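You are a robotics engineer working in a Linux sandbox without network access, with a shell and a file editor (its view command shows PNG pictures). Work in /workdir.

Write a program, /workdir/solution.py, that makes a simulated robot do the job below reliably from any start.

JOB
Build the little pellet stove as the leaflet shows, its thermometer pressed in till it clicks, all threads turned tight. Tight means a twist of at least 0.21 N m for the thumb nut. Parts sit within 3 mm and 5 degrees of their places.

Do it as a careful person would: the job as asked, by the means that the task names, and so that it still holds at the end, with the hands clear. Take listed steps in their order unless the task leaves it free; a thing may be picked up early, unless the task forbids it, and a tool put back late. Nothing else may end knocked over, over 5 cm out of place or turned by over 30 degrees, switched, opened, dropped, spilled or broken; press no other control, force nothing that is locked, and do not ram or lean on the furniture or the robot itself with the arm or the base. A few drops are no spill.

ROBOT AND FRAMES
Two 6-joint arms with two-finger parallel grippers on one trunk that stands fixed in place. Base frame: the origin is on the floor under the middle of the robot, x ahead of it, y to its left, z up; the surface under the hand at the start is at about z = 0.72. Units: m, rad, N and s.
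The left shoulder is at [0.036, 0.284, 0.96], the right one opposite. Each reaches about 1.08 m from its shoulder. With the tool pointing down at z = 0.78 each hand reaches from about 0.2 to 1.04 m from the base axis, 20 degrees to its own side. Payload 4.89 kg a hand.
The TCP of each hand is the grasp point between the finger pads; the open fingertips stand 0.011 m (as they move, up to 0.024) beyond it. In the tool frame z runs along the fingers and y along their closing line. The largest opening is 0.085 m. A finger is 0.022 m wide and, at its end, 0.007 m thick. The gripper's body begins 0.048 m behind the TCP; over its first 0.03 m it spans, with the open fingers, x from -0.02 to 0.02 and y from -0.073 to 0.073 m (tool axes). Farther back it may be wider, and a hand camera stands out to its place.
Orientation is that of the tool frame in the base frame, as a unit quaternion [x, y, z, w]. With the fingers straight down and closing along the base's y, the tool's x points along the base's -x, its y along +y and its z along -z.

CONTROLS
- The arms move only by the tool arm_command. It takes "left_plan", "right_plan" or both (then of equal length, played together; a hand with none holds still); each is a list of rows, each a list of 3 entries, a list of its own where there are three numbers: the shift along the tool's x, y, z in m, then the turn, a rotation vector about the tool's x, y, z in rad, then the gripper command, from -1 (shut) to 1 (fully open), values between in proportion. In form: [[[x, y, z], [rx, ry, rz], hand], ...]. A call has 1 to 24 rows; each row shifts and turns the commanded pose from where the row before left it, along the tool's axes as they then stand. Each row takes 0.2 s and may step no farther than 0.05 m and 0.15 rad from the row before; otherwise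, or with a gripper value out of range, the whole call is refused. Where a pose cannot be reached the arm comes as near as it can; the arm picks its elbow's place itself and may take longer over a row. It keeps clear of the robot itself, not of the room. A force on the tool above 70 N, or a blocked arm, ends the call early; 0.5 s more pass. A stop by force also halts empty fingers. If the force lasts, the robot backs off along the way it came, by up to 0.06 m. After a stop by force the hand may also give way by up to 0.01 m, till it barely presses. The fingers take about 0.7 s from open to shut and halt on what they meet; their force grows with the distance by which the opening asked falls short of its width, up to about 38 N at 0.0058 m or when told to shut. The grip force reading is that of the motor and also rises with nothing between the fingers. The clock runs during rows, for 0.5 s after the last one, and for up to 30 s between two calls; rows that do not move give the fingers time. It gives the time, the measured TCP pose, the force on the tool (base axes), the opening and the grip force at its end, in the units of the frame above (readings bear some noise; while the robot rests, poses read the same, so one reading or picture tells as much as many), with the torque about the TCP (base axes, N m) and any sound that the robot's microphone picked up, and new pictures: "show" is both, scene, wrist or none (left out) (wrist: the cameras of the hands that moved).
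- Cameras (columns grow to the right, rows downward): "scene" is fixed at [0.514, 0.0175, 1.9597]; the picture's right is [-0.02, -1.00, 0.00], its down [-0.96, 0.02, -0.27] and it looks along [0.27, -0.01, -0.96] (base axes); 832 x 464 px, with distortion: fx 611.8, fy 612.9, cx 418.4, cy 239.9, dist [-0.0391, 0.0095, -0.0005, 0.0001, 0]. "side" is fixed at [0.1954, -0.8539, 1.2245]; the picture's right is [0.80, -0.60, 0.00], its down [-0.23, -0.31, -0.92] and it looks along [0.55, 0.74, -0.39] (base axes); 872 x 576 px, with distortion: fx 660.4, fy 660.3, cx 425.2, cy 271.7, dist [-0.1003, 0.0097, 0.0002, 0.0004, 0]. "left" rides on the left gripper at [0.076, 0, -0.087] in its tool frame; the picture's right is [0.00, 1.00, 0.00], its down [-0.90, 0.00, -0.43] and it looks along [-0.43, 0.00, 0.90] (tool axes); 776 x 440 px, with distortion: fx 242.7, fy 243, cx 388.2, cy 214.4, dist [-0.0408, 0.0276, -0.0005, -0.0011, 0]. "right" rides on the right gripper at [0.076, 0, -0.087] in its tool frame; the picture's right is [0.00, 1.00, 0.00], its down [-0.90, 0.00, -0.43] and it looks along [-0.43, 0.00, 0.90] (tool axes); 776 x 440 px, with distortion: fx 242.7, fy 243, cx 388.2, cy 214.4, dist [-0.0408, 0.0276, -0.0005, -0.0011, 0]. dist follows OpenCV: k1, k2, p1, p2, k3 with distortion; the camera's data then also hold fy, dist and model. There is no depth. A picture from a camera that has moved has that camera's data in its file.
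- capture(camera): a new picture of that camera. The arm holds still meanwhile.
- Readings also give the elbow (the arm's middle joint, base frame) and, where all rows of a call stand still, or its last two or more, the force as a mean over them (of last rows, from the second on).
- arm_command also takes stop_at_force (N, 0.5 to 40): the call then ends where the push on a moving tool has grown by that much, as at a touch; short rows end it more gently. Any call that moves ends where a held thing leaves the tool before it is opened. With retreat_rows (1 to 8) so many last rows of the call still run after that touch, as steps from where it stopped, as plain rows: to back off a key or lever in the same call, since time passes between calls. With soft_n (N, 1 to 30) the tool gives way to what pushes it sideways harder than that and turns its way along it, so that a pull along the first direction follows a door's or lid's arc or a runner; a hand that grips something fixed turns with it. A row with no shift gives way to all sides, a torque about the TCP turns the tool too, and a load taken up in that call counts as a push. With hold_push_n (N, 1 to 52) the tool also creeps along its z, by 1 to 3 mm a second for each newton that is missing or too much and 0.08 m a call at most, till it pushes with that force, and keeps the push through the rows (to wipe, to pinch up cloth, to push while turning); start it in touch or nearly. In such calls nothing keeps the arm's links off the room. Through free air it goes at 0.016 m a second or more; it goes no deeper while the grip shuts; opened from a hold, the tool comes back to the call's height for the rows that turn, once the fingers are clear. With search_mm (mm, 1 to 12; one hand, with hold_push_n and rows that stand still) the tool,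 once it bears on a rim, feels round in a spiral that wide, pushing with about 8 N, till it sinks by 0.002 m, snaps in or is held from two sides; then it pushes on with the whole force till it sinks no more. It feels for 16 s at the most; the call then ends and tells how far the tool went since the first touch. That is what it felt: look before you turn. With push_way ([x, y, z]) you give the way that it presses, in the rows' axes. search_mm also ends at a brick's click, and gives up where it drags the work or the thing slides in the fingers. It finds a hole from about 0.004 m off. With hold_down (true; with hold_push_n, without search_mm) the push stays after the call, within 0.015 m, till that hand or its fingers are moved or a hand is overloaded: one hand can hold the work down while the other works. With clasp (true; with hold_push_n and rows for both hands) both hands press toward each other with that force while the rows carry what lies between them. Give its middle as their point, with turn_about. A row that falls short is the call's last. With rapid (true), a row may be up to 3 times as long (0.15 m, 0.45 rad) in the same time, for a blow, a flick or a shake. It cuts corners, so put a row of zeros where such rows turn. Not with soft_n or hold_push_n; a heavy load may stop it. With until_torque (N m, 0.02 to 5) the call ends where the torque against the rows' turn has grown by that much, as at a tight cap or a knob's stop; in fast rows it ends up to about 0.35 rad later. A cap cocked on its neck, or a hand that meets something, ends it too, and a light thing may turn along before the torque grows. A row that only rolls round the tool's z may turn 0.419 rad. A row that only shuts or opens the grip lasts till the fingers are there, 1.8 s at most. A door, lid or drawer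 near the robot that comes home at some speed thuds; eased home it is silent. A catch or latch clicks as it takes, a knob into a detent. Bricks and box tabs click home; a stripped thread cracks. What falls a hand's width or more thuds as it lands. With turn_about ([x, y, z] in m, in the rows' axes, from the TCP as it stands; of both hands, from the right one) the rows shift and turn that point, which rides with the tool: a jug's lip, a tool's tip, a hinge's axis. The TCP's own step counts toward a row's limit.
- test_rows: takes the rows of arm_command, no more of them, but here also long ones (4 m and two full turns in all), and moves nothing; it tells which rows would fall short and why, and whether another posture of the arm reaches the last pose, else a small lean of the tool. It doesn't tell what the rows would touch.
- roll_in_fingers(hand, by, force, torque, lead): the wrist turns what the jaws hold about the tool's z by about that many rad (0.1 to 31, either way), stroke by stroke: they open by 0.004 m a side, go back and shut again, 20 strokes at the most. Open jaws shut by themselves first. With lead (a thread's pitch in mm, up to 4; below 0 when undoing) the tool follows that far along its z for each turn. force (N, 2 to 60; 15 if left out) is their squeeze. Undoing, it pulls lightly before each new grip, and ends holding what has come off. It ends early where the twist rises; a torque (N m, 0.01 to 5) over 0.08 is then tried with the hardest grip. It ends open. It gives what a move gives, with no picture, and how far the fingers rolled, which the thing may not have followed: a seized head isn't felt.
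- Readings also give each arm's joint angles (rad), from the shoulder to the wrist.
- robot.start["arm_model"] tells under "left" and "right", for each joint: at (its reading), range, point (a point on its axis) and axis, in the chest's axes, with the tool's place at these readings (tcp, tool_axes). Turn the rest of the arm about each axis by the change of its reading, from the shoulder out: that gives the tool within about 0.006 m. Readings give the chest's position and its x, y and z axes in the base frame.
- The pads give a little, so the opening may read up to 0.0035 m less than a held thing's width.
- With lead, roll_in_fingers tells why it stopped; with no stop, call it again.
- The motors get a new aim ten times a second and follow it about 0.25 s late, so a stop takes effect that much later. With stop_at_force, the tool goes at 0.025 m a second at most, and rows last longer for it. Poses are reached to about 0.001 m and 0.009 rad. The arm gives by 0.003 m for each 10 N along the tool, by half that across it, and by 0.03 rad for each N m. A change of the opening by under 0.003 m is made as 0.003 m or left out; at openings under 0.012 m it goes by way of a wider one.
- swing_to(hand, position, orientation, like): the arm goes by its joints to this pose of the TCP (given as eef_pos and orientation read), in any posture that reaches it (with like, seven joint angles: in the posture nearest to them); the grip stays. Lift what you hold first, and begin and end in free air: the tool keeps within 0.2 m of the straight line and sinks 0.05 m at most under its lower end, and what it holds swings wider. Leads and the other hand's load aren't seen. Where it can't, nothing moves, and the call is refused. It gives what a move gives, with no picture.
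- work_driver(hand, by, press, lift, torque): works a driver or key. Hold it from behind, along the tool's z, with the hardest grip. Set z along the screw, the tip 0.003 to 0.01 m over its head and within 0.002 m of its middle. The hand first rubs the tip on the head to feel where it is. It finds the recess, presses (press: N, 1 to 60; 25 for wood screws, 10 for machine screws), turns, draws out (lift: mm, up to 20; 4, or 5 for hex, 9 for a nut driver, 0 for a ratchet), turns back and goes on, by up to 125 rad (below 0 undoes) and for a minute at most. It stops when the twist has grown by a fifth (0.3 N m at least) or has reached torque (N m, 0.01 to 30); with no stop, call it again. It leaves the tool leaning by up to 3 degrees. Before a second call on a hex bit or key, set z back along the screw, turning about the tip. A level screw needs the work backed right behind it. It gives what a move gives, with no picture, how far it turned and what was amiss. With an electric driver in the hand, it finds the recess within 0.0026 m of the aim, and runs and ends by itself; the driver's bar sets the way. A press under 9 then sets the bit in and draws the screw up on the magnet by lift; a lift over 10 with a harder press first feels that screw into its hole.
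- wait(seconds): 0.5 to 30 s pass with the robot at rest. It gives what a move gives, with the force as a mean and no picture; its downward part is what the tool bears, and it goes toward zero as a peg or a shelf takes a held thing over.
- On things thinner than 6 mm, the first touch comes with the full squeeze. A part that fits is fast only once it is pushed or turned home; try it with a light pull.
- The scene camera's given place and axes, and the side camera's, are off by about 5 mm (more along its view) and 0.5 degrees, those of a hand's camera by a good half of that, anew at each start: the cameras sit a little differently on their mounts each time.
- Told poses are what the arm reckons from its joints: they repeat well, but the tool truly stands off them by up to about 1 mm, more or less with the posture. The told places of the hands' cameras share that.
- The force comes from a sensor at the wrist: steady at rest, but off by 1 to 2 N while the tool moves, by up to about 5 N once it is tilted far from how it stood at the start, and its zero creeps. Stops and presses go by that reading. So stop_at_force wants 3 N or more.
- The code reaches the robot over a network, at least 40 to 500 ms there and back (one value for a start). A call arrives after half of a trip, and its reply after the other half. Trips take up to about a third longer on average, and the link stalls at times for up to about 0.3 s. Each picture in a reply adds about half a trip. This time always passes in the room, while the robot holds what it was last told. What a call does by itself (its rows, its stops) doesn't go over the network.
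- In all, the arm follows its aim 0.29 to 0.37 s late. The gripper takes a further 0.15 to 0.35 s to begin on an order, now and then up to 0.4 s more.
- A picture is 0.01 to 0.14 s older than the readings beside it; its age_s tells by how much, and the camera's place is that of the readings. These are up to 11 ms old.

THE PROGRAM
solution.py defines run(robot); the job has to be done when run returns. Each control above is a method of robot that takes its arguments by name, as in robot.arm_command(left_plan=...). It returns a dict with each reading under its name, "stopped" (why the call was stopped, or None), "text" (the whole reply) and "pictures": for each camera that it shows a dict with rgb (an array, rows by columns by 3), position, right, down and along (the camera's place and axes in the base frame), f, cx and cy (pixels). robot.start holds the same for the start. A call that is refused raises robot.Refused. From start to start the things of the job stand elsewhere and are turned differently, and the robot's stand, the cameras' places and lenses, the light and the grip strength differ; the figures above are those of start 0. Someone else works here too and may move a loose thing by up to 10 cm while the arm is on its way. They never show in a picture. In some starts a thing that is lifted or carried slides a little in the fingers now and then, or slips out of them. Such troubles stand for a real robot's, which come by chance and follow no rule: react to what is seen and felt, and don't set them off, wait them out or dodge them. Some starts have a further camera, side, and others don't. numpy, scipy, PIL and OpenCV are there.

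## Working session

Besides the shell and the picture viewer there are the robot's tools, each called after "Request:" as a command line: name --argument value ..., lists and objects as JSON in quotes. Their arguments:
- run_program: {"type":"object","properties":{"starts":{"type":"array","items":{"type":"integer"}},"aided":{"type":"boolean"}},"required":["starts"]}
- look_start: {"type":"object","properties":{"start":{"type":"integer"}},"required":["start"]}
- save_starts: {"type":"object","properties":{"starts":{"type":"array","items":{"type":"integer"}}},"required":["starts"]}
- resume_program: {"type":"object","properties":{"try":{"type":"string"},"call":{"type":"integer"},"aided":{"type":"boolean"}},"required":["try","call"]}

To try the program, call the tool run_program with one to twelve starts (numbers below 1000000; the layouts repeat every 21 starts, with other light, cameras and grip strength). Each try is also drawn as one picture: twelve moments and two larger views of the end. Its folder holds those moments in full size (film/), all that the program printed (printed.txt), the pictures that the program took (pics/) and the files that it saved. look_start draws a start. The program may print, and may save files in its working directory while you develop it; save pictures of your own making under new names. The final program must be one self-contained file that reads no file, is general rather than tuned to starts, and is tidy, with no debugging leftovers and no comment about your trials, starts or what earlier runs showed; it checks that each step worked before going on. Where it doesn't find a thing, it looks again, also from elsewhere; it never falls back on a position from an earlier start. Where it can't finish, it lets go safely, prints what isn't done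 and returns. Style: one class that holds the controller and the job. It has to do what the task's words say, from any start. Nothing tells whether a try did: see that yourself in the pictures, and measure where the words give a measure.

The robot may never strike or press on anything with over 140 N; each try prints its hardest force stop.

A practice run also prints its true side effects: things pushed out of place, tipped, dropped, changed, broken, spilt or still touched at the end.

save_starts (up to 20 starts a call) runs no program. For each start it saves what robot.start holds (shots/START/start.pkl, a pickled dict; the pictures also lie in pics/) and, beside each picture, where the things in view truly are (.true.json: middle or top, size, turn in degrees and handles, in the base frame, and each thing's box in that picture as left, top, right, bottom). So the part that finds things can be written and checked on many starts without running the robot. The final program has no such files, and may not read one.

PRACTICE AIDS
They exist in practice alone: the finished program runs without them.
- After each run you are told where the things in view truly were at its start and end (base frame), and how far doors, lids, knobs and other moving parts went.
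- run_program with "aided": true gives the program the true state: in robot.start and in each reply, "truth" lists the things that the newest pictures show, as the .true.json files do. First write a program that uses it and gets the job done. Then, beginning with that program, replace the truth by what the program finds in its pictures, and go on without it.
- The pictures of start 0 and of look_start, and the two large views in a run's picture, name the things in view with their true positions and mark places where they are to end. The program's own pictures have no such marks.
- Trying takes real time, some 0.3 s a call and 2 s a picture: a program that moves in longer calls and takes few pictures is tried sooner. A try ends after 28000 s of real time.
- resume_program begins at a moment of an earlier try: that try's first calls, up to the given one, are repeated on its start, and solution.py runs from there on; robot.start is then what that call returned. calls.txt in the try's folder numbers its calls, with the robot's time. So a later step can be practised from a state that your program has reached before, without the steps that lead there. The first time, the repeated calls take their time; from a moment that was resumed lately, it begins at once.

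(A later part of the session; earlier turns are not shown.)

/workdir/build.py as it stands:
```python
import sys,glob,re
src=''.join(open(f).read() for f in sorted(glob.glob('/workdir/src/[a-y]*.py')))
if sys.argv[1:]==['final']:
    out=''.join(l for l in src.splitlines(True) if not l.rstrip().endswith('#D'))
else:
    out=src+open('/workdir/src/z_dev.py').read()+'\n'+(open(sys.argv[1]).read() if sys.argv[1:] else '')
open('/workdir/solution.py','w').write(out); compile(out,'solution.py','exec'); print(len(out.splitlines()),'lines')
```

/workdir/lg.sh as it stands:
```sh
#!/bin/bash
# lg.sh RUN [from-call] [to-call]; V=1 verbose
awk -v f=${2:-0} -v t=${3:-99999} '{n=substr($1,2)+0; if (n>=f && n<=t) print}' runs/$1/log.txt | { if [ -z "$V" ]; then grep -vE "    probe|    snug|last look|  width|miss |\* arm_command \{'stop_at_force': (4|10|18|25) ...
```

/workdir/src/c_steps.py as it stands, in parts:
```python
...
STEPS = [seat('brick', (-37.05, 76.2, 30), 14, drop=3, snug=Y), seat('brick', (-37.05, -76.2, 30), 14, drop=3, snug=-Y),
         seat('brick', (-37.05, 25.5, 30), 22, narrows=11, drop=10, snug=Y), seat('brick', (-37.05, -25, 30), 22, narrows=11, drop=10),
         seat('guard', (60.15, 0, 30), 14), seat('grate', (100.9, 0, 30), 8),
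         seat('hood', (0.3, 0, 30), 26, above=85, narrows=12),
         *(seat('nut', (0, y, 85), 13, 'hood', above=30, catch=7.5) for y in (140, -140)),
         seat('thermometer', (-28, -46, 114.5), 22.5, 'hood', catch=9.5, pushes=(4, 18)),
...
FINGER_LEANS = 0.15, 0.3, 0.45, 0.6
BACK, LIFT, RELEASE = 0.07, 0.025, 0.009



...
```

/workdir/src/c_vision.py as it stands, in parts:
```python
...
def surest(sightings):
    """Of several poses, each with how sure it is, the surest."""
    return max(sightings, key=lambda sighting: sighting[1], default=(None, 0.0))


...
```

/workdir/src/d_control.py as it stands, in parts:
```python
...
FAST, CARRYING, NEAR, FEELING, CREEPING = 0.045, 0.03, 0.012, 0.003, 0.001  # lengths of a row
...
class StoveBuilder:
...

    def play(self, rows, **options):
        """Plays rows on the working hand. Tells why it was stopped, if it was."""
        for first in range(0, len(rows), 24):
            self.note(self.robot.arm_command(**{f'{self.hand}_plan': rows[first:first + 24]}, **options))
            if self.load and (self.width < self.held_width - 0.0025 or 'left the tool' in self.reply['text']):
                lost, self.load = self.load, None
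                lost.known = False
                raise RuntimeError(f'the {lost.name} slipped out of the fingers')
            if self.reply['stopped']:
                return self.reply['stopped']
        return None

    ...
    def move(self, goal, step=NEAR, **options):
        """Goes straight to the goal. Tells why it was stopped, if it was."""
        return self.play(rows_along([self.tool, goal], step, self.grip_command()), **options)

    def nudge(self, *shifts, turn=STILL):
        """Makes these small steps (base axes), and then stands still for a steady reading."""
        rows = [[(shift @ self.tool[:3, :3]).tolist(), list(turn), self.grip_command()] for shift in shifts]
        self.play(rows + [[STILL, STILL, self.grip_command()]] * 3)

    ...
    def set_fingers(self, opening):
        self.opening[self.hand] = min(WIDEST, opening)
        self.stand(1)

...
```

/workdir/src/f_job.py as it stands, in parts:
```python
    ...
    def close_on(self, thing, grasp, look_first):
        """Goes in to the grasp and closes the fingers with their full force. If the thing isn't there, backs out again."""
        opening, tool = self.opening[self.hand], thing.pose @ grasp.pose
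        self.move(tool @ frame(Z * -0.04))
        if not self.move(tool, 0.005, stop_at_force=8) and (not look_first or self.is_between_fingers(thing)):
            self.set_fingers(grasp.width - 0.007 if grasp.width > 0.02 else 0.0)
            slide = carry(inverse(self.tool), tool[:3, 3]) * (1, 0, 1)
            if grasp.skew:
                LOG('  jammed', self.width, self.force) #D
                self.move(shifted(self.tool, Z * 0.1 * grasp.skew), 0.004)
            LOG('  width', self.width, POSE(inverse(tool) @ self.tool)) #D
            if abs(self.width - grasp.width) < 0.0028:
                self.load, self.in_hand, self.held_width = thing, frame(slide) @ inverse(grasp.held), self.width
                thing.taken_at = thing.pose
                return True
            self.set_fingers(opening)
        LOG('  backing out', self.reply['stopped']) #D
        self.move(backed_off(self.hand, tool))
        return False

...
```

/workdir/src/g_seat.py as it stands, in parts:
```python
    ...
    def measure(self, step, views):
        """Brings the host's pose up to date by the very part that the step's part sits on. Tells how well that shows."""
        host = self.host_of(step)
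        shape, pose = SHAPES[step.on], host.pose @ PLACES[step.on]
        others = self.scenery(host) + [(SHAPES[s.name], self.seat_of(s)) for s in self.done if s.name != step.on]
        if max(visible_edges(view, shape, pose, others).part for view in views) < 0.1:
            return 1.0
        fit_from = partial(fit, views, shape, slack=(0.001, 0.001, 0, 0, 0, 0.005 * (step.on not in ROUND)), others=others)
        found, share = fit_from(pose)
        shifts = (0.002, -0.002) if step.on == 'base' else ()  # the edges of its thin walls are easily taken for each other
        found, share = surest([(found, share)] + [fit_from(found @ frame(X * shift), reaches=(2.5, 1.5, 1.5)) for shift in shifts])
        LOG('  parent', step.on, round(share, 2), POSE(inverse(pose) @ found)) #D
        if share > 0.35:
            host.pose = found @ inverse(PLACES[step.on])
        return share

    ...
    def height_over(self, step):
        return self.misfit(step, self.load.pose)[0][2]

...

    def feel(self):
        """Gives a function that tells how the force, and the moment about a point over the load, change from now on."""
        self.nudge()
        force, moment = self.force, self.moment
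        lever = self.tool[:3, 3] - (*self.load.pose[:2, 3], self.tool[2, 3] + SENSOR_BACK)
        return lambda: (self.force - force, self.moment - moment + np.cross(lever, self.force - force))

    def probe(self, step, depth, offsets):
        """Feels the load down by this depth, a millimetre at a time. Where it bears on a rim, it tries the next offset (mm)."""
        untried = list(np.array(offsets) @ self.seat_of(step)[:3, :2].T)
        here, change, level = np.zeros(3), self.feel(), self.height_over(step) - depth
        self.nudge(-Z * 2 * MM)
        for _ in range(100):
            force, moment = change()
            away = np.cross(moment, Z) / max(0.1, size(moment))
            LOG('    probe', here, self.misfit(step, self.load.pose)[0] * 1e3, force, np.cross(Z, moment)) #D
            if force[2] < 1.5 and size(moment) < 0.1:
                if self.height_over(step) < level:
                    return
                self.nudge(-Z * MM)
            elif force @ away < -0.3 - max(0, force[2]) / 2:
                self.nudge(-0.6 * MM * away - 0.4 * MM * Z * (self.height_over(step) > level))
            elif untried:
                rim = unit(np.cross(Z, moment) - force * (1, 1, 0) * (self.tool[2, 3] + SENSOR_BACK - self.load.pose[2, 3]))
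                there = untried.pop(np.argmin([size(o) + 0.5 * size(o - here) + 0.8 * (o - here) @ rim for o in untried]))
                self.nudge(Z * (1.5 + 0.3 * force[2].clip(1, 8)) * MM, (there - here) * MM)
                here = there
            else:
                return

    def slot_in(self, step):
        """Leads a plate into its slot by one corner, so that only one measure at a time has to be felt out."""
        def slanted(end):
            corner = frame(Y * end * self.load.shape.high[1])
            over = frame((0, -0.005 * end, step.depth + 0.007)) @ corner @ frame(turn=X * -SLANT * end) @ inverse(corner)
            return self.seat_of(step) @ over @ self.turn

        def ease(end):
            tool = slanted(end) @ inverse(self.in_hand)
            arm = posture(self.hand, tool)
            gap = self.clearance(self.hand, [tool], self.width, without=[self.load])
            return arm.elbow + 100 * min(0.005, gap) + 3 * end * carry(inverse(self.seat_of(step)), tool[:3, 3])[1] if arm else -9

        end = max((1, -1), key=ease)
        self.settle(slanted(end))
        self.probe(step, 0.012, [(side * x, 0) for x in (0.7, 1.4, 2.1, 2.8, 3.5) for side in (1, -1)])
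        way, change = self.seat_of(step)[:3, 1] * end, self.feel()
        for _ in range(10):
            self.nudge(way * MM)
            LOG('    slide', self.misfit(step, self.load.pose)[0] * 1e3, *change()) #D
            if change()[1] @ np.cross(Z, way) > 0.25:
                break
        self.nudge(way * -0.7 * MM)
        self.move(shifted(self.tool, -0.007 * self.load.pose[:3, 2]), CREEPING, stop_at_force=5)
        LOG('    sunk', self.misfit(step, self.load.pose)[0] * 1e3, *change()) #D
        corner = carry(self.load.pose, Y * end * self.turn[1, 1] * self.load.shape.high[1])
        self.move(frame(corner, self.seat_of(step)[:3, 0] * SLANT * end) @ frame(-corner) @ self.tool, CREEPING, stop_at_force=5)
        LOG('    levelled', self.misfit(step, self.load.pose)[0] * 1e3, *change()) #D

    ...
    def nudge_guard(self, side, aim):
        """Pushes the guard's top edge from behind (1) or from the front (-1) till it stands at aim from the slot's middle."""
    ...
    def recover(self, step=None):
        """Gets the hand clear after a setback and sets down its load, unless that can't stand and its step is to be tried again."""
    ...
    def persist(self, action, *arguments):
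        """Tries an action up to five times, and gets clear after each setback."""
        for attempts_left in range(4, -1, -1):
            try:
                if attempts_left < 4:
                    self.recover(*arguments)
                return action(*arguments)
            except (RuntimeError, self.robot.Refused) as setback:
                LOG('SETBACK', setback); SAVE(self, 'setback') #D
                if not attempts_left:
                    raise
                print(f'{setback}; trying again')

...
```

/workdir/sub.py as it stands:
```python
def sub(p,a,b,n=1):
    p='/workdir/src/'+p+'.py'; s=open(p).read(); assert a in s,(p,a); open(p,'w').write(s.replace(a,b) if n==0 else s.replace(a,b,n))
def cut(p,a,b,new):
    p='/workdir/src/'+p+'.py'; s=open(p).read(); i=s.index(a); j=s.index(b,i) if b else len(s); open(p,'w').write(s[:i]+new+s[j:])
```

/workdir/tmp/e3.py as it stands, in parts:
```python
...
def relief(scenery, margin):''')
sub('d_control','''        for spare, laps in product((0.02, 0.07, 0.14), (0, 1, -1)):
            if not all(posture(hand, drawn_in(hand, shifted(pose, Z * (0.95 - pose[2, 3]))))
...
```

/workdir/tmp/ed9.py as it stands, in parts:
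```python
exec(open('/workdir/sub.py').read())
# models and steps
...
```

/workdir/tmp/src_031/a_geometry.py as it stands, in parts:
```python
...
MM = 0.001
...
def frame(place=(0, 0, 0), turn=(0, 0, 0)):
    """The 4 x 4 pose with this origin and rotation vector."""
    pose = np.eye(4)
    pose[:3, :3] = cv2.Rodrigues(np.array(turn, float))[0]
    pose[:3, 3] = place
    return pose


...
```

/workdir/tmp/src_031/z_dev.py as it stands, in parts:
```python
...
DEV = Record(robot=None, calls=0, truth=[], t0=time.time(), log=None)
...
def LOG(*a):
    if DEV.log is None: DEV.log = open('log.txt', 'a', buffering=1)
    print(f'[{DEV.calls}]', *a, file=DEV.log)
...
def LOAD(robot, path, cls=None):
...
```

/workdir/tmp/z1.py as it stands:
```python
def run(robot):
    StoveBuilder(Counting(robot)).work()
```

```bash
cd /workdir; ./py - <<'E'
exec(open('/workdir/sub.py').read())
sub('f_job','''        """Goes in to the grasp and closes the fingers with their full force. If the thing isn't there, backs out again."""
''','''        """Goes in to the grasp and closes the fingers. If the thing isn't there, backs out again.

        A plate that lies flat is caught by its edges only with the fingertips on the ground, and a hard grip squeezes it out.
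        """
''')
sub('f_job','''            self.set_fingers(grasp.width - 0.007 if grasp.width > 0.02 else 0.0)
''','''            if edgewise := thing.name == 'guard' and grasp.width > 0.02:
                self.set_fingers(grasp.width + 0.008)
                self.move(tool @ frame(Z * 0.008), CREEPING, stop_at_force=6)
            self.set_fingers(grasp.width - (0.002 if edgewise else 0.007) if grasp.width > 0.02 else 0.0)
''')
sub('f_job','''            if abs(self.width - grasp.width) < 0.0028:
''','''            if abs(self.width - grasp.width) < 0.0028 and not self.is_empty():
''')
sub('d_control','''    def play(self, rows, **options):''','''    def is_empty(self):
        """Whether the fingers have come as far as they were told to shut."""
        return self.width < self.opening[self.hand] + 0.0009

    def play(self, rows, **options):''')
sub('d_control','''(self.width < self.held_width - 0.0025 or 'left the tool' in self.reply['text']):''','''(self.is_empty() or self.width < self.held_width - 0.0025 or 'left the tool' in self.reply['text']):''')
E
grep -h "  width" runs/03[36]*/log.txt | awk '{print $3}' | sort -n | uniq -c | awk '{printf "%s:%s ", $2,$1}'; echo; W=150 ./lg.sh 036_start246 245 520 | grep -v "    slide" | cut -c1-150
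cat > tmp/z3.py <<'E'
def run(robot):
    b = LOAD(robot, '/workdir/runs/036_start243/state_175.pkl')
    b.recover()
    b.persist(b.install, STEPS[4])
    b.persist(b.install, STEPS[5])
    b.persist(b.push_back)
    b.nudge_guard(1, -0.004)
    b.persist(b.right_guard)
    b.persist(b.install, STEPS[6])
    LOG('tilts', [(t['name'], t['tilt']) for t in DEV.truth if t['tilt']])
E
python3 build.py tmp/z3.py
```

```text
0.0027:11 0.0028:8 0.0029:31 0.003:8 0.0032:1 0.0033:1 0.0038:1 0.0039:3 0.004:12 0.0041:4 0.0042:1 0.0179:11 0.018:9 0.0181:3 0.0182:2 0.0184:4 0.0185:1 0.0187:7 0.0188:4 0.0189:6 0.0266:2 0.0267:1 0.0268:4 0.0272:13 0.0273:5 0.0274:5 0.0275:7 0.0276:7 0.0277:6 0.0278:2 0.0279:6 0.028:9 0.0281:5 0.0282:1 0.0331:1 0.0333:2 0.0335:1 0.0336:7 0.0337:3 0.0338:1 0.0339:3 0.034:4 0.0341:4 0.0451:4 0.0452:2 0.0453:1 0.0455:3 0.0456:9 0.0459:2 0.046:8 0.0461:2 0.0499:54 0.05:40 0.0501:24 0.0502:9 0.0504:1 0.0528:1 0.053:2 0.0531:1 0.0532:2 0.0533:2 0.0535:1 0.0536:3 0.0537:1 0.0539:3 0.054:5 0.0541:1 0.0547:1 0.0548:1 0.0549:1 0.055:1 0.0551:1 0.0552:4 0.0555:2 0.0556:2 0.0557:1 0.0558:2 0.0559:1 0.056:5 0.0561:2 0.0718:1 0.0719:1 0.072:3 0.0721:1 
[247]   parent base 0.65 (-0.3 -0.2 0.0 | -0.01)
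[247]   seat brick 0.96 0.95 [-0.414 -1.269  0.1  ] 2.5 err [-1.9  0.1  0.1] yaw -107.0
[247] == checkpoint step 3 brick t 574.1 real 858
[247]   draw rack 0.015 0.3490658503988659 -0.20943951023931956
[247] take guard right lean 21 skew 0 width 0.003 open 0.021
[251]   find guard 0.79 of [0.79] (1017.9 -193.8 726.0 | 0.52 -3.18 18.70) err [-1.4 -0.3 -0. ] tilt 3 yaw -71.0
[251]   both 0.79 (1018.2 -193.6 726.0 | 0.58 -3.50 18.72) err [-1.3 -0.1 -0. ] tilt 3 yaw -71.0
[258] take guard right lean 8 skew 0 width 0.003 open 0.033
[262]   find guard 0.77 of [0.77] (1007.4 -206.6 726.0 | 1.41 -4.16 37.21) err [-2.1  1.2 -0.1] tilt 4 yaw -53.0
[262]   both 0.76 (1008.2 -207.2 726.0 | 1.50 -4.41 37.28) err [-1.4  0.5 -0.1] tilt 4 yaw -53.0
[270]   hold 0.40* (0.0 -0.8 0.0 | 0.01 -0.00 -0.04) F [-1.   0.5 -2.5]
[270]   parent base 0.46 (0.0 0.0 0.0 | -0.01)
[272]   hold 0.59* (0.0 -0.4 -0.0 | 0.07) F [-1.4  0.2 -1.7]
[272]   parent base 0.44 (-0.1 0.1 0.0 | 0.01)
[321]     sunk [ 4.225 -3.856 21.206] [1.2 0.3 4.1] [-0.219  0.036  0.101]
[322]     levelled [ 3.594 -3.735 13.682] [-1.  -1.1  4.3] [-0.47   0.339  0.012]
[323]   lowered F [-0.5  0.2  1. ] M [-0.12 -0.19 -0.01] [ 3.508 -3.79  13.899]
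[324]   lowered F [-0.9  0.7  0.4] M [-0.08 -0.2   0.01] [ 3.739 -3.856 14.015]
[325]   hold 0.70* (-0.0 -0.3 -0.0 | 0.09) F [-1.2  0.3  0.1]
[325]   before release [ 3.979 -3.775 14.031] 0.2
[328]   hold 0.63* (-0.0 -0.2 -0.0 | -0.01 -0.00 0.06) F [-1.   0.  -2.3]
[328]   parent base 0.42 (0.1 -0.1 0.0 | 0.01)
[387]    * arm_command {'stop_at_force': 5} stopped in row 6 (right hand): force
[387]     sunk [ 5.002 -4.661 21.256] [1.3 0.6 1.8] [-0.128  0.01   0.112]
[388]     levelled [ 5.188 -3.284 15.073] [ 0.6 -0.1  2.1] [ 0.182 -0.036  0.066]
[389]   lowered F [-1.7 -0.2  0. ] M [-0.16 -0.21 -0.06] [ 5.18  -3.184 14.858]
[390]   lowered F [-1.5 -0.8  0.4] M [ 0.26 -0.29 -0.04] [ 5.452 -3.277 14.753]
[391]   hold 0.57* (0.0 -0.2 0.0 | -0.06) F [-1.9 -0.4  0.2]
[391]   before release [ 5.714 -3.354 14.814] 0.6
[394]   hold 0.66* (-0.0 0.1 -0.0 | -0.01 -0.00 0.08) F [-0.5 -0.5 -2.4]
[394]   parent base 0.49 (0.0 0.3 0.0 | 0.00)
[443]     sunk [ 3.611  6.936 13.582] [-0.7  0.9 -2. ] [ 0.223  0.053 -0.082]
[444]    * arm_command {'stop_at_force': 5} stopped in row 8 (right hand): force
[444]     levelled [3.921 8.822 9.479] [-0.5 -0.1 -0.9] [ 0.422  0.04  -0.044]
[445]   lowered F [-0.7 -0.1 -2.1] M [-0.14 -0.09 -0.04] [3.609 7.452 7.401]
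[446]   lowered F [-1.3 -1.   1. ] M [ 0.03 -0.16 -0.03] [3.509 7.663 2.593]
[447]   hold 0.77* (0.0 0.0 0.0 | 0.00) F [-2.5  0.1  0.9]
[447]   before release [3.735 7.703 2.754] 1.2
[448] SETBACK the guard does not go into its place
[448] == checkpoint setback t 910.9 real 1254
[451]   hold 0.55* (0.0 0.2 -0.0 | -0.01 -0.00 0.08) F [-0.8  0.1 -1.9]
[451]   parent base 0.46 (-0.0 -0.1 0.0 | 0.02)
[453]   hold 0.63* (0.0 -0.1 -0.0 | 0.04) F [-1.1 -0.3 -2. ]
[453]   parent base 0.43 (0.0 0.0 0.0 | -0.02)
[510]     sunk [ 2.881 -2.624  8.498] [0.8 1.1 0.7] [ 0.193 -0.066  0.013]
[511]     levelled [ 2.933 -3.191  0.705] [0.5 0.1 0.4] [-0.085  0.029  0.034]
[512]   lowered F [-0.3  0.1 -0.8] M [-0.18 -0.2  -0.06] [ 2.889 -2.609  0.906]
[513]   hold 0.64* (-0.0 0.0 0.0 | -0.02) F [-0.7 -0.2 -0.2]
[513]   before release [ 2.85  -2.604  0.9  ] 0.1
[518]   parent base 0.56 (-0.1 -0.2 0.0 | -0.00)
[518]   seat guard 0.87 0.89 [-0.575 -0.825 -0.106] 1.5 err [-1.4  0.3 -0.1] tilt 2 yaw 74.0
[518] == checkpoint step 4 guard t 1022.8 real 1374
[518] take grate right lean 15 skew 0 width 0.003 open 0.033
[520]   find grate 0.54 of [0.54] (875.9 -358.9 720.0 | -70.96) err [-1.1 -0.9 -0.3] yaw 19.0
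[520]   find grate 0.54 of [0.54 0.44 0.38] (875.9 -358.9 720.0 | -70.96) err [-1.1 -0.9 -0.3] yaw 19.0
[520]   find grate 0.54 of [0.54 0.54 0.38 0.34] (875.9 -358.9 720.0 | -70.96) err [-1.1 -0.9 -0.3] yaw 19.0
2254 lines
```

Request:
resume_program --try "036_start243" --call 175 --aided true

```text
start 243: the program ran to its end; ended at 1012 s after 238 calls; force stops 0; side effects: none; picture: runs/043_start243/film.png
truly, at the start (base frame, m): fire brick middle [0.361, -0.714, 0.731], turned -144.0 degrees; fire brick middle [0.39, -0.471, 0.731], turned -48.0 degrees; fire brick middle [0.225, -0.734, 0.731], turned -119.0 degrees; fire brick middle [0.085, -0.774, 0.731], turned 53.0 degrees; flame guard middle [0.394, -0.918, 0.752], turned -140.0 degrees; stove front middle [0.427, -0.958, 0.775], turned -140.0 degrees; fire grate middle [0.288, -0.93, 0.738], turned 44.0 degrees; stove hood middle [0.863, -0.419, 0.786], turned -134.0 degrees; chimney pipe middle [0.939, -0.197, 0.77], turned 51.0 degrees; rain cowl middle [0.821, -0.127, 0.742], turned -164.0 degrees; pellet hopper middle [0.635, -0.107, 0.748], turned 137.0 degrees; hopper lid middle [0.756, -0.207, 0.734], turned 117.0 degrees; thumb nut middle [0.618, -0.233, 0.727], turned -176.0 degrees; thumb nut middle [1.051, -0.341, 0.727], turned 144.0 degrees; stove thermometer middle [0.579, -0.318, 0.738], turned -43.0 degrees; stove base middle [0.575, -0.603, 0.769], turned -135.0 degrees
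truly, at the end (base frame, m): fire brick middle [0.605, -0.524, 0.761], turned -135.0 degrees; fire brick middle [0.569, -0.56, 0.761], turned -135.0 degrees; fire brick middle [0.533, -0.596, 0.761], turned -136.0 degrees; fire brick middle [0.496, -0.633, 0.761], turned 45.0 degrees; flame guard middle [0.618, -0.647, 0.776], turned -135.0 degrees; stove front middle [0.427, -0.958, 0.775], turned -140.0 degrees; fire grate middle [0.648, -0.677, 0.768], turned -135.0 degrees; stove hood middle [0.579, -0.608, 0.816], turned -135.0 degrees; chimney pipe middle [0.939, -0.197, 0.77], turned 51.0 degrees; rain cowl middle [0.821, -0.127, 0.742], turned -164.0 degrees; pellet hopper middle [0.635, -0.107, 0.748], turned 137.0 degrees; hopper lid middle [0.756, -0.207, 0.734], turned 117.0 degrees; thumb nut middle [0.618, -0.233, 0.727], turned -176.0 degrees; thumb nut middle [1.051, -0.341, 0.727], turned 144.0 degrees; stove thermometer middle [0.579, -0.318, 0.738], turned -43.0 degrees; stove base middle [0.575, -0.603, 0.769], turned -135.0 degrees
the guard slipped out of the fingers; trying again
the guard slipped out of the fingers; trying again
```

```bash
cd /workdir; R=$(ls runs | tail -1); W=150 ./lg.sh $R | grep -v "    slide"; tail -5 runs/$R/printed.txt
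```

```text
[176] search guard
[178]   glance 0.74/90/[ 527. -789.  721.] 0.67/59/[ 529. -788.  734.] 0.61/90/[ 551. -800.  721.] 0.59/59/[ 558. -800.  734.]
[184]   inspect 0.63/90/0 0.63/90/0 0.57/90/0 0.56/90/0 0.33/59/0 0.32/59/0 0.30/30/0 0.29/59/0 0.28/29/0
[184]   inspected guard 0.63 (517.4 -812.8 721.5 | -85.81 -56.87 -85.81) tilt 90 err [2.5 0.2 0.5] tilt 90 yaw -23.0
[184] take guard right lean 0 skew 0 width 0.052000000000000005 open 0.082
[188]   find guard 0.74 of [0.74] (516.4 -813.0 721.5 | -85.68 -56.98 -85.68) err [1.5 0.  0.5] tilt 90 yaw -23.0
[188]   both 0.65 (516.4 -813.2 721.5 | -85.55 -57.09 -85.55) err [ 1.3 -0.2  0.5] tilt 90 yaw -23.0
[193]    * arm_command {'stop_at_force': 6} stopped in row 8 (right hand): force
[194] park guard (508.5 -534.8 775.0 | -33.69 -81.11 -36.16) tilt 86 lean 4
[195]    * arm_command {} stopped in row 4 (right hand): the held thing left the tool
[195] SETBACK the guard slipped out of the fingers
[195] == checkpoint setback t 481.1 real 67
[196] search guard
[198]   glance 0.72/90/[ 527. -791.  721.] 0.72/90/[ 527. -791.  721.] 0.64/90/[ 551. -800.  721.] 0.59/59/[ 524. -787.  734.]
[204]   inspect 0.58/90/0 0.58/90/0 0.58/90/0 0.57/90/0 0.54/90/0 0.50/90/0 0.34/59/0 0.29/59/0 0.28/29/0
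[204]   inspected guard 0.58 (516.8 -813.5 721.5 | -85.80 -56.87 -85.80) tilt 90 err [1.9 0.5 0.5] tilt 90 yaw -22.0
[204] take guard right lean 0 skew 0 width 0.052000000000000005 open 0.082
[208]   find guard 0.76 of [0.76] (517.1 -814.1 721.5 | -85.50 -57.13 -85.50) err [ 2.  -0.1  0.5] tilt 90 yaw -22.0
[208]   both 0.6 (517.0 -814.3 721.5 | -85.43 -57.20 -85.43) err [ 1.9 -0.2  0.5] tilt 90 yaw -22.0
[213]    * arm_command {'stop_at_force': 6} stopped in row 9 (right hand): force
[214] park guard (508.5 -534.8 775.0 | -33.69 -81.11 -36.16) tilt 86 lean 4
[216]    * arm_command {} stopped in row 9 (right hand): the held thing left the tool
[216] SETBACK the guard slipped out of the fingers
[216] == checkpoint setback t 542.5 real 125
[217] search guard
[219]   glance 0.67/90/[ 530. -764.  721.] 0.65/90/[ 515. -767.  721.] 0.55/59/[ 539. -756.  734.] 0.54/59/[ 520. -760.  734.]
[225]   inspect 0.72/96/0 0.72/96/0 0.56/95/5 0.42/59/0 0.42/59/0 0.41/59/0 0.33/90/32 0.30/90/32 0.28/90/0 0.27/90/0
[225]   inspected guard 0.72 (508.7 -735.4 745.0 | 81.97 -75.00 86.08) tilt 96 err [ 1.4  0.9 -0.8] tilt 96 yaw 16.0
[225] take guard right lean 14 skew 0 width 0.052000000000000005 open 0.082
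[229]   find guard 0.78 of [0.78] (509.2 -735.5 745.0 | 82.01 -74.98 86.11) err [ 1.8  0.9 -0.8] tilt 96 yaw 16.0
[229]   both 0.78 (509.0 -735.4 745.0 | 82.06 -74.95 86.14) err [ 1.7  0.9 -0.8] tilt 96 yaw 16.0
[234]    * arm_command {'stop_at_force': 6} stopped in row 9 (right hand): force
[235] park guard (508.5 -534.8 775.0 | -33.69 -81.11 -36.16) tilt 86 lean 4
[239]   hold 0.74* (0.4 1.1 0.3 | -0.05) F [ 0.5 -0.1 -1.7]
[243] search guard
[245]   glance 0.96/90/[ 490. -523.  721.] 0.64/59/[ 491. -512.  778.] 0.61/90/[ 523. -488.  732.] 0.58/59/[ 509. -495.  778.]
[251]   inspect 0.58/83/51 0.57/83/51 0.44/85/53 0.35/90/54 0.25/59/32 0.22/59/32 0.18/59/54 0.17/59/43 0.13/90/10 0.12/59/43
[251]   inspected guard 0.58 (509.6 -532.5 772.8 | -32.56 -78.96 -36.51) tilt 84 err [ 1.3  0.7 -0.3] tilt 84 yaw -135.0
[251] take guard right lean 65 skew 19 width 0.003 open 0.018
[255]   find guard 0.77 of [0.77] (509.8 -533.0 772.8 | -32.90 -78.86 -36.89) err [ 1.6  0.4 -0.3] tilt 84 yaw -135.0
[255]   both 0.62 (509.8 -533.0 772.8 | -32.90 -78.86 -36.88) err [ 1.7  0.3 -0.3] tilt 84 yaw -135.0
[259]   jammed 0.0057 [ 1.3 -0.9  8.7]
[263]   hold 0.56* (-0.0 -0.5 -0.0 | -0.01) F [ 0.5  1.1 -1.6]
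[263]   parent base 0.62 (-0.4 -0.1 0.0 | -0.04)
[265]   hold 0.94* (0.0 -0.7 -0.0 | 0.09) F [ 0.   0.9 -1.4]
[265]   parent base 0.65 (0.1 0.2 0.0 | 0.01)
[293]     sunk [0.016 0.715 9.287] [1.  1.9 0.4] [ 0.155 -0.169  0.017]
[294]     levelled [0.709 0.122 1.759] [ 0.5  0.4 -0.1] [ 0.006 -0.02  -0.   ]
[295]   lowered F [ 0.6  1.4 -0.6] M [-0.06 -0.02  0.02] [ 0.614  0.388 -0.245]
[296]   hold 0.74* (0.0 0.1 -0.0 | 0.11) F [-0.1  1.   0.8]
[296]   before release [0.528 0.326 0.065] 0.4
[301]   parent base 0.61 (-0.2 -0.0 0.0 | 0.01)
[301]   seat guard 0.64 0.97 [-0.035 -0.001 -0.362] 5.5 err [ 1.6  0.6 -0.5] tilt 6 yaw -135.0
[301] take grate right lean 0 skew 0 width 0.003 open 0.033
[303]   find grate 0.66 of [0.66] (289.2 -929.8 720.0 | -45.77) err [ 1.2  0.2 -0.3] yaw 44.0
[311]   hold 0.29 (0.0 -0.2 0.0 | 0.00 0.01 0.03) 0.35 (-0.2 -0.5 -4.2 | 0.02) 0.74* (-2.5 -0.4 -0.5 | 0.00 0.05 0.05) F [-0.5  0.  -1.3]
[311]   parent base 0.48 (-1.7 0.2 0.0 | 0.03)
[313]   hold 0.70* (0.3 -0.2 0.1 | 0.00 0.01 0.00) 0.70 (0.1 -0.1 0.5 | 0.02) 0.71 (0.3 -0.1 0.5 | 0.00 -0.45 0.03) F [-0.2  0.6 -1.6]
[313]   parent base 0.44 (2.8 -0.1 0.0 | -0.01)
[325]   lowered F [ 0.   0.3 -1.7] M [-0.08 -0.04 -0.02] [-0.032 -0.051  0.493]
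[326]   hold 0.73* (-0.0 -0.4 0.0 | 0.04) 0.73 (-0.0 -0.3 0.0 | 0.04) 0.74 (0.0 -0.2 0.3 | 0.00 -0.57 0.04) F [-0.2  0.3 -1.6]
[326]   before release [0.391 0.07  0.785] 0.1
[331]   parent base 0.47 (-0.3 -0.2 0.0 | 0.03)
[331]   seat grate 0.73 0.74 [ 0.912 -0.173  0.611] 0.2 err [1.7 0.2 0.3] yaw -135.0
[346]   find base 0.50 of [0.5] (577.6 -604.0 720.0 | -45.26) 
[346]   parent base 0.58 (0.1 0.1 0.0 | 0.08)
[346]   sway 0.95 [-4.488  0.097 51.778] err [ 1.6  1.  -0.1] tilt 6 yaw -135.0
[368]   find base 0.56 of [0.56] (577.3 -603.7 720.0 | -45.27) 
[368]   parent base 0.59 (0.3 0.1 0.0 | 0.08)
[368]   sway 0.98 [-0.408  0.071 51.984] err [ 1.9  0.7 -0. ] yaw -135.0
[370]   find base 0.57 of [0.57] (577.3 -604.2 720.0 | -45.23) 
[370]   parent base 0.6 (0.2 0.1 0.0 | 0.06)
[370] take hood right lean 0 skew 0 width 0.0174 open 0.047
[372]   find hood 0.70 of [0.7] (861.7 -416.1 720.0 | -43.76) err [ 1.2  0.5 -0.3] yaw -134.0
[379]   hold 0.70* (0.1 1.0 -0.1 | -0.01 0.06 -0.01) 0.71 (0.1 1.1 -0.4 | -0.02 0.13 -0.00) 0.75 (-0.0 1.0 -0.3 | -0.02 0.59 0.03) F [ 0.1  0.6 -7.2]
[381]   hold 0.70* (0.2 0.4 -0.1 | -0.01 0.06 0.04) 0.70 (0.2 0.3 -0.4 | -0.00 0.12 0.04) 0.77 (0.1 0.4 -0.3 | -0.01 0.39 0.07) F [-0.1  1.  -6.4]
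[407]   lowered F [-0.2  0.8 -5.8] M [-0.19 -0.05  0.01] [ 0.627 -0.219  0.532]
[408]   hold 0.73* (-0.1 -0.3 -0.0 | 0.01 0.04 0.03) 0.74 (-0.1 -0.3 -0.1 | 0.01 0.09 0.03) 0.74 (-0.3 -0.3 0.1 | 0.01 0.43 0.03) F [-1.3  1.2 -4. ]
[408]   before release [ 0.552 -0.506  1.037] 0.1
[413]   seat hood 0.83 0.84 [ 0.14  -0.446 -0.053] 0.2 err [ 1.   0.5 -0.3] yaw -135.0
[413] tilts [('stove front', 5)]
the guard slipped out of the fingers; trying again
the guard slipped out of the fingers; trying again
```

```bash
cd /workdir; V=1 W=125 ./lg.sh 036_start246 272 322 | sed -e 's/    probe//' | tr -s ' '
```

```text
[272] hold 0.59* (0.0 -0.4 -0.0 | 0.07) F [-1.4 0.2 -1.7]
[272] parent base 0.44 (-0.1 0.1 0.0 | 0.01)
[274] miss (-0.5 0.3 -0.5 | 0.25 -0.30 -0.08)
[277] miss (0.1 0.4 0.2 | -0.03 0.11 -0.17)
[279] [0. 0. 0.] [-0.208 4.291 27.205] [-0.3 0.4 0.9] [-0.033 -0.09 0. ]
[280] [-0.672 0.197 0. ] [-0.173 5.239 28.305] [-0.2 0.7 0.7] [-0.024 -0.073 0. ]
[281] [-0.672 0.197 0. ] [-0.116 5.047 27.705] [0.1 0.7 0.8] [-0.024 -0.081 0. ]
[282] [-0.672 0.197 0. ] [-0.348 4.771 26.905] [-0.1 0.5 0.6] [-0.018 -0.054 0. ]
[283] [-0.672 0.197 0. ] [-0.224 4.703 25.805] [-0.1 0.4 0.5] [-0.016 -0.031 0. ]
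[284] [-0.672 0.197 0. ] [-0.416 4.647 24.505] [-0.1 0.3 0.8] [-0.022 -0.067 0. ]
[285] [-0.672 0.197 0. ] [-0.58 4.495 23.505] [-0.3 0.3 0.9] [-0.023 -0.084 0. ]
[286] [-0.672 0.197 0. ] [-0.648 4.371 22.805] [0. 0.3 0.8] [-0.008 -0.067 0. ]
[287] [-0.672 0.197 0. ] [-0.784 4.123 21.605] [0. 0.1 1.1] [-0.025 -0.127 0. ]
[288] [ 0.672 -0.197 0. ] [ 0.764 4.888 23.405] [-0.4 0.3 0.9] [-0.027 -0.084 0. ]
[289] [ 0.672 -0.197 0. ] [ 0.78 4.476 22.405] [-0.5 0.3 0.6] [-0.024 -0.082 0. ]
[290] [-1.344 0.393 0. ] [-1.364 4.682 24.105] [-0.1 0.5 1.2] [-0.032 -0.138 0. ]
[291] [-2.016 0.59 0. ] [-2.222 4.638 25.93 ] [0.4 0.2 0.4] [ 0.077 -0.031 0. ]
[292] [-2.016 0.59 0. ] [-1.985 4.575 25.44 ] [0.4 0. 0.7] [ 0.04 -0.101 0. ]
[293] [ 1.344 -0.393 0. ] [ 1.232 4.712 27.305] [-0.2 0.2 0.8] [-0.016 -0.081 0. ]
[294] [ 1.344 -0.393 0. ] [ 1.288 4.52 25.505] [-0.3 0.1 0.5] [-0.014 -0.073 0. ]
[295] [ 1.344 -0.393 0. ] [ 1.164 4.588 24.805] [-0.5 0.3 0.6] [-0.034 -0.072 0. ]
[296] [ 1.344 -0.393 0. ] [ 1.096 4.464 24.205] [-0.2 0.2 0.5] [-0.01 -0.069 0. ]
[297] [ 1.344 -0.393 0. ] [ 1.227 5.44 22.505] [ 0. -0.2 0.9] [-0.031 -0.114 0. ]
[298] [ 2.016 -0.59 0. ] [ 1.847 5.101 24.705] [-0.3 0.2 0.7] [-0.008 -0.093 0. ]
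[299] [-2.687 0.786 0. ] [-2.81 5.235 26.106] [ 1.4 -0.6 0.4] [ 0.177 -0.163 0. ]
[300] [-2.687 0.786 0. ] [-2.81 5.235 26.106] [ 1.1 -0.5 0.3] [ 0.147 -0.102 0. ]
[301] [-2.687 0.786 0. ] [-1.888 5.05 25.505] [0.3 0. 1.2] [-0.036 -0.128 0. ]
[302] [-3.359 0.983 0. ] [-2.12 4.774 27.405] [0.3 0.2 1. ] [-0.031 -0.105 0. ]
[303] [ 2.687 -0.786 0. ] [ 3.9 4.138 29.305] [-0.2 0.6 0.6] [-0.012 -0.09 0. ]
[304] [ 2.687 -0.786 0. ] [ 4.052 3.974 28.605] [-0.4 0.4 0.6] [-0.03 -0.088 0. ]
[305] [ 3.359 -0.983 0. ] [ 4.488 4.623 30.205] [0.2 0.5 0.5] [-0.004 -0.067 0. ]
[306] [ 3.359 -0.983 0. ] [ 4.352 4.375 29.205] [0.1 0.6 0.6] [-0.01 -0.08 0. ]
[307] [ 3.359 -0.983 0. ] [ 4.38 4.279 28.705] [-0.1 0.7 0.8] [-0.012 -0.081 0. ]
[308] [ 3.359 -0.983 0. ] [ 4.216 4.127 26.905] [-0.2 0. 1. ] [-0.021 -0.123 0. ]
[310] slide [ 4.216 4.127 26.905] [0. 0.3 0.2] [-0.023 -0.005 0.003]
[311] slide [ 5.061 3.019 27.105] [-0.2 -0.3 0.2] [-0.007 0.003 -0.018]
[312] slide [ 4.862 1.919 27.105] [ 0.2 0.1 -0.5] [ 0.051 -0.03 0.012]
[313] slide [ 4.527 0.571 26.805] [0.1 0.2 0.1] [-0.009 -0.002 -0.007]
[314] slide [ 4.396 -0.405 27.005] [ 0.3 -0.4 0.3] [-0.038 0.015 0.051]
[315] slide [ 4.361 -1.353 27.605] [ 0. -0.2 0. ] [0.022 0. 0.005]
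[316] slide [ 4.63 -2.629 27.105] [ 0.4 -0.7 -0.5] [ 0.039 -0.018 0.065]
[317] slide [ 4.358 -3.125 26.805] [ 0.1 -0.3 0.7] [-0.063 0.042 0.024]
[318] slide [ 4.311 -4.389 27.105] [0.5 0. 0.1] [-0.007 0.002 0.067]
[319] slide [ 4.112 -5.49 26.505] [ 0.3 -0.2 0.6] [-0.042 0.022 0.037]
[321] sunk [ 4.225 -3.856 21.206] [1.2 0.3 4.1] [-0.219 0.036 0.101]
[322] levelled [ 3.594 -3.735 13.682] [-1. -1.1 4.3] [-0.47 0.339 0.012]
```

```bash
cd /workdir; cat > tmp/t42.py <<'E'
import glob,re,numpy as np
rows=[]
for f in sorted(glob.glob('runs/03[36]*/log.txt')):
    seq=[];name=None;prev=''
    for l in open(f):
        if ' take ' in l: name=l.split()[2]
        if '    probe' in l:
            if '    probe' not in prev: seq=[]; n=l.split()[0]
            v=[np.array(x.split(),float) for x in re.findall(r'\[([^\]]*)\]',l)[1:]]
            seq.append(np.r_[v[2],v[3][:2]])
            if len(seq)==3 and '[0 0 0]' not in l: rows.append((f[5:17],n,name,np.array(seq)))
        prev=l
M=np.array([r[3].mean(0) for r in rows]); S=np.array([r[3].std(0,ddof=1) for r in rows])
print(len(rows),'rms mean',np.sqrt((M**2).mean(0)).round(3),'median std',np.median(S,0).round(3))
for r,m,s in zip(rows,M,S):
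    if np.hypot(*m[3:])>0.05: print(r[:3],m.round(2),s.round(2))
E
./py tmp/t42.py; sed -n 272,280p runs/036_start246/calls.txt | cut -c1-200
```

```text
202 rms mean [0.34  0.346 0.375 0.016 0.023] median std [0.2   0.173 0.173 0.007 0.008]
('033_start211', '[572]', 'front') [ 0.57 -0.1   0.6  -0.05  0.  ] [0.21 0.17 0.1  0.   0.03]
('033_start213', '[199]', 'guard') [-0.47 -0.13  0.53 -0.   -0.08] [0.06 0.06 0.06 0.01 0.01]
('033_start214', '[320]', 'guard') [ 0.43  0.5   0.7   0.   -0.08] [0.23 0.17 0.2  0.01 0.02]
('033_start215', '[198]', 'guard') [ 0.13  0.07  0.47 -0.   -0.06] [0.38 0.21 0.23 0.01 0.02]
('033_start216', '[311]', 'guard') [-0.1   0.07  0.47 -0.   -0.09] [0.1  0.25 0.12 0.01 0.02]
('033_start216', '[407]', 'grate') [ 0.27 -0.57  0.5  -0.02 -0.05] [0.21 0.06 0.26 0.01 0.01]
('033_start216', '[516]', 'grate') [ 0.   -0.07  0.97 -0.04 -0.07] [0.3  0.4  0.25 0.02 0.02]
('033_start218', '[307]', 'brick') [ 0.03  0.2   1.17  0.   -0.07] [0.4  0.5  1.44 0.02 0.08]
('033_start218', '[487]', 'grate') [ 0.27  0.43  1.1  -0.07 -0.05] [0.23 0.12 0.26 0.02 0.01]
('033_start218', '[588]', 'grate') [-0.43  0.    0.77 -0.06 -0.03] [0.35 0.1  0.25 0.02 0.02]
('033_start218', '[850]', 'front') [ 0.07 -0.43  0.5   0.02 -0.07] [0.21 0.25 1.18 0.03 0.06]
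('033_start225', '[390]', 'grate') [-0.17 -0.3   0.8  -0.05 -0.04] [0.06 0.1  0.17 0.01 0.01]
('033_start229', '[309]', 'grate') [-0.07 -0.6   0.43 -0.04  0.04] [0.29 0.26 0.06 0.02 0.  ]
('036_start233', '[268]', 'grate') [ 0.    0.57 -0.67  0.04  0.04] [0.4  0.15 0.21 0.01 0.02]
('036_start241', '[202]', 'guard') [ 0.3   0.87 -0.43  0.01  0.08] [0.26 0.31 0.45 0.   0.08]
('036_start246', '[279]', 'guard') [-0.13  0.6   0.8  -0.03 -0.08] [0.21 0.17 0.1  0.01 0.01]
272 632.1 s arm_command
273 633.8 s arm_command
274 635.3 s arm_command
275 637.0 s arm_command
276 638.5 s arm_command
277 640.0 s arm_command
278 641.4 s arm_command
279 642.9 s arm_command
280 644.6 s arm_command
```

```bash
cd /workdir; ./py - <<'E'
exec(open('/workdir/sub.py').read())
sub('g_seat','''        shifts = (0.002, -0.002) if step.on == 'base' else ()  # the edges of its thin walls are easily taken for each other
        found, share = surest([(found, share)] + [fit_from(found @ frame(X * shift), reaches=(2.5, 1.5, 1.5)) for shift in shifts])
''','''        if step.on == 'base':  # the edges of its thin walls are easily taken for each other
            rival = surest(fit_from(found @ frame(X * shift), reaches=(2.5, 1.5, 1.5)) for shift in (0.002, -0.002))
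            found, share = rival if rival[1] > share + 0.07 else (found, share)
''')
sub('g_seat','''    def feel(self):
        """Gives a function that tells how the force, and the moment about a point over the load, change from now on."""
        self.nudge()
''','''    def feel(self, *shifts):
        """After these shifts, gives a function that tells how the force and the moment about a point over the load change."""
        self.nudge(*shifts)
''')
sub('g_seat','''        here, change, level = np.zeros(3), self.feel(), self.height_over(step) - depth
        self.nudge(-Z * 2 * MM)
''','''        self.nudge()
        here, level = np.zeros(3), self.height_over(step) - depth
        change = self.feel(-Z * 2 * MM)
''')
sub('g_seat','for x in (0.7, 1.4, 2.1, 2.8, 3.5) for side','for x in (0.7, 1.4, 2.1, 2.8, 3.5, 4.2) for side')
sub('g_seat','''        """Tries an action up to five times, and gets clear after each setback."""
        for attempts_left in range(4, -1, -1):
            try:
                if attempts_left < 4:
''','''        """Tries an action again and again, and gets clear after each setback."""
        for attempt in range(1, ATTEMPTS + 1):
            try:
                if attempt > 1:
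''')
sub('g_seat','''                if not attempts_left:
                    raise
''','''                if attempt == ATTEMPTS:
                    raise
''')
sub('c_steps','BACK, LIFT, RELEASE = 0.07, 0.025, 0.009\n','BACK, LIFT, RELEASE = 0.07, 0.025, 0.009\nATTEMPTS = 8\n')
E
cp -r src src_bak_043; cat simall.sh; time ./simall.sh 0 12 15 2>&1 | tail -5; python3 build.py tmp/z1.py
```

```text
#!/bin/bash
cd /workdir; a=(); b=(); k=0; for i in "$@"; do ((k++%2)) && a+=($i) || b+=($i); done
OMP_NUM_THREADS=1 ./py tmp/sim.py "${a[@]}" > tmp/sim_a.txt 2>&1 & OMP_NUM_THREADS=1 ./py tmp/sim.py "${b[@]}" > tmp/sim_b.txt 2>&1; wait
cat tmp/sim_a.txt tmp/sim_b.txt | sed -e 's/ 720.0 | -\?0.00 -\?0.00 / /; s/ 0.0 | -\?0.00 -\?0.00 / /g; s/tilt 0 //' | grep -v "trying again" | cut -c1-140
       draw rack 0.015 0.3490658503988659 -0.20943951023931956
     park hood (753.5 -170.0 -117.00) lean 53
     park nut (673.5 250.0 39.00) lean 15
The stove is built.
   rows 2671 base (-36.4 -11.4 -15.73) 38s
2249 lines
real	1m15.331s
user	1m30.091s
sys	0m0.491s
```

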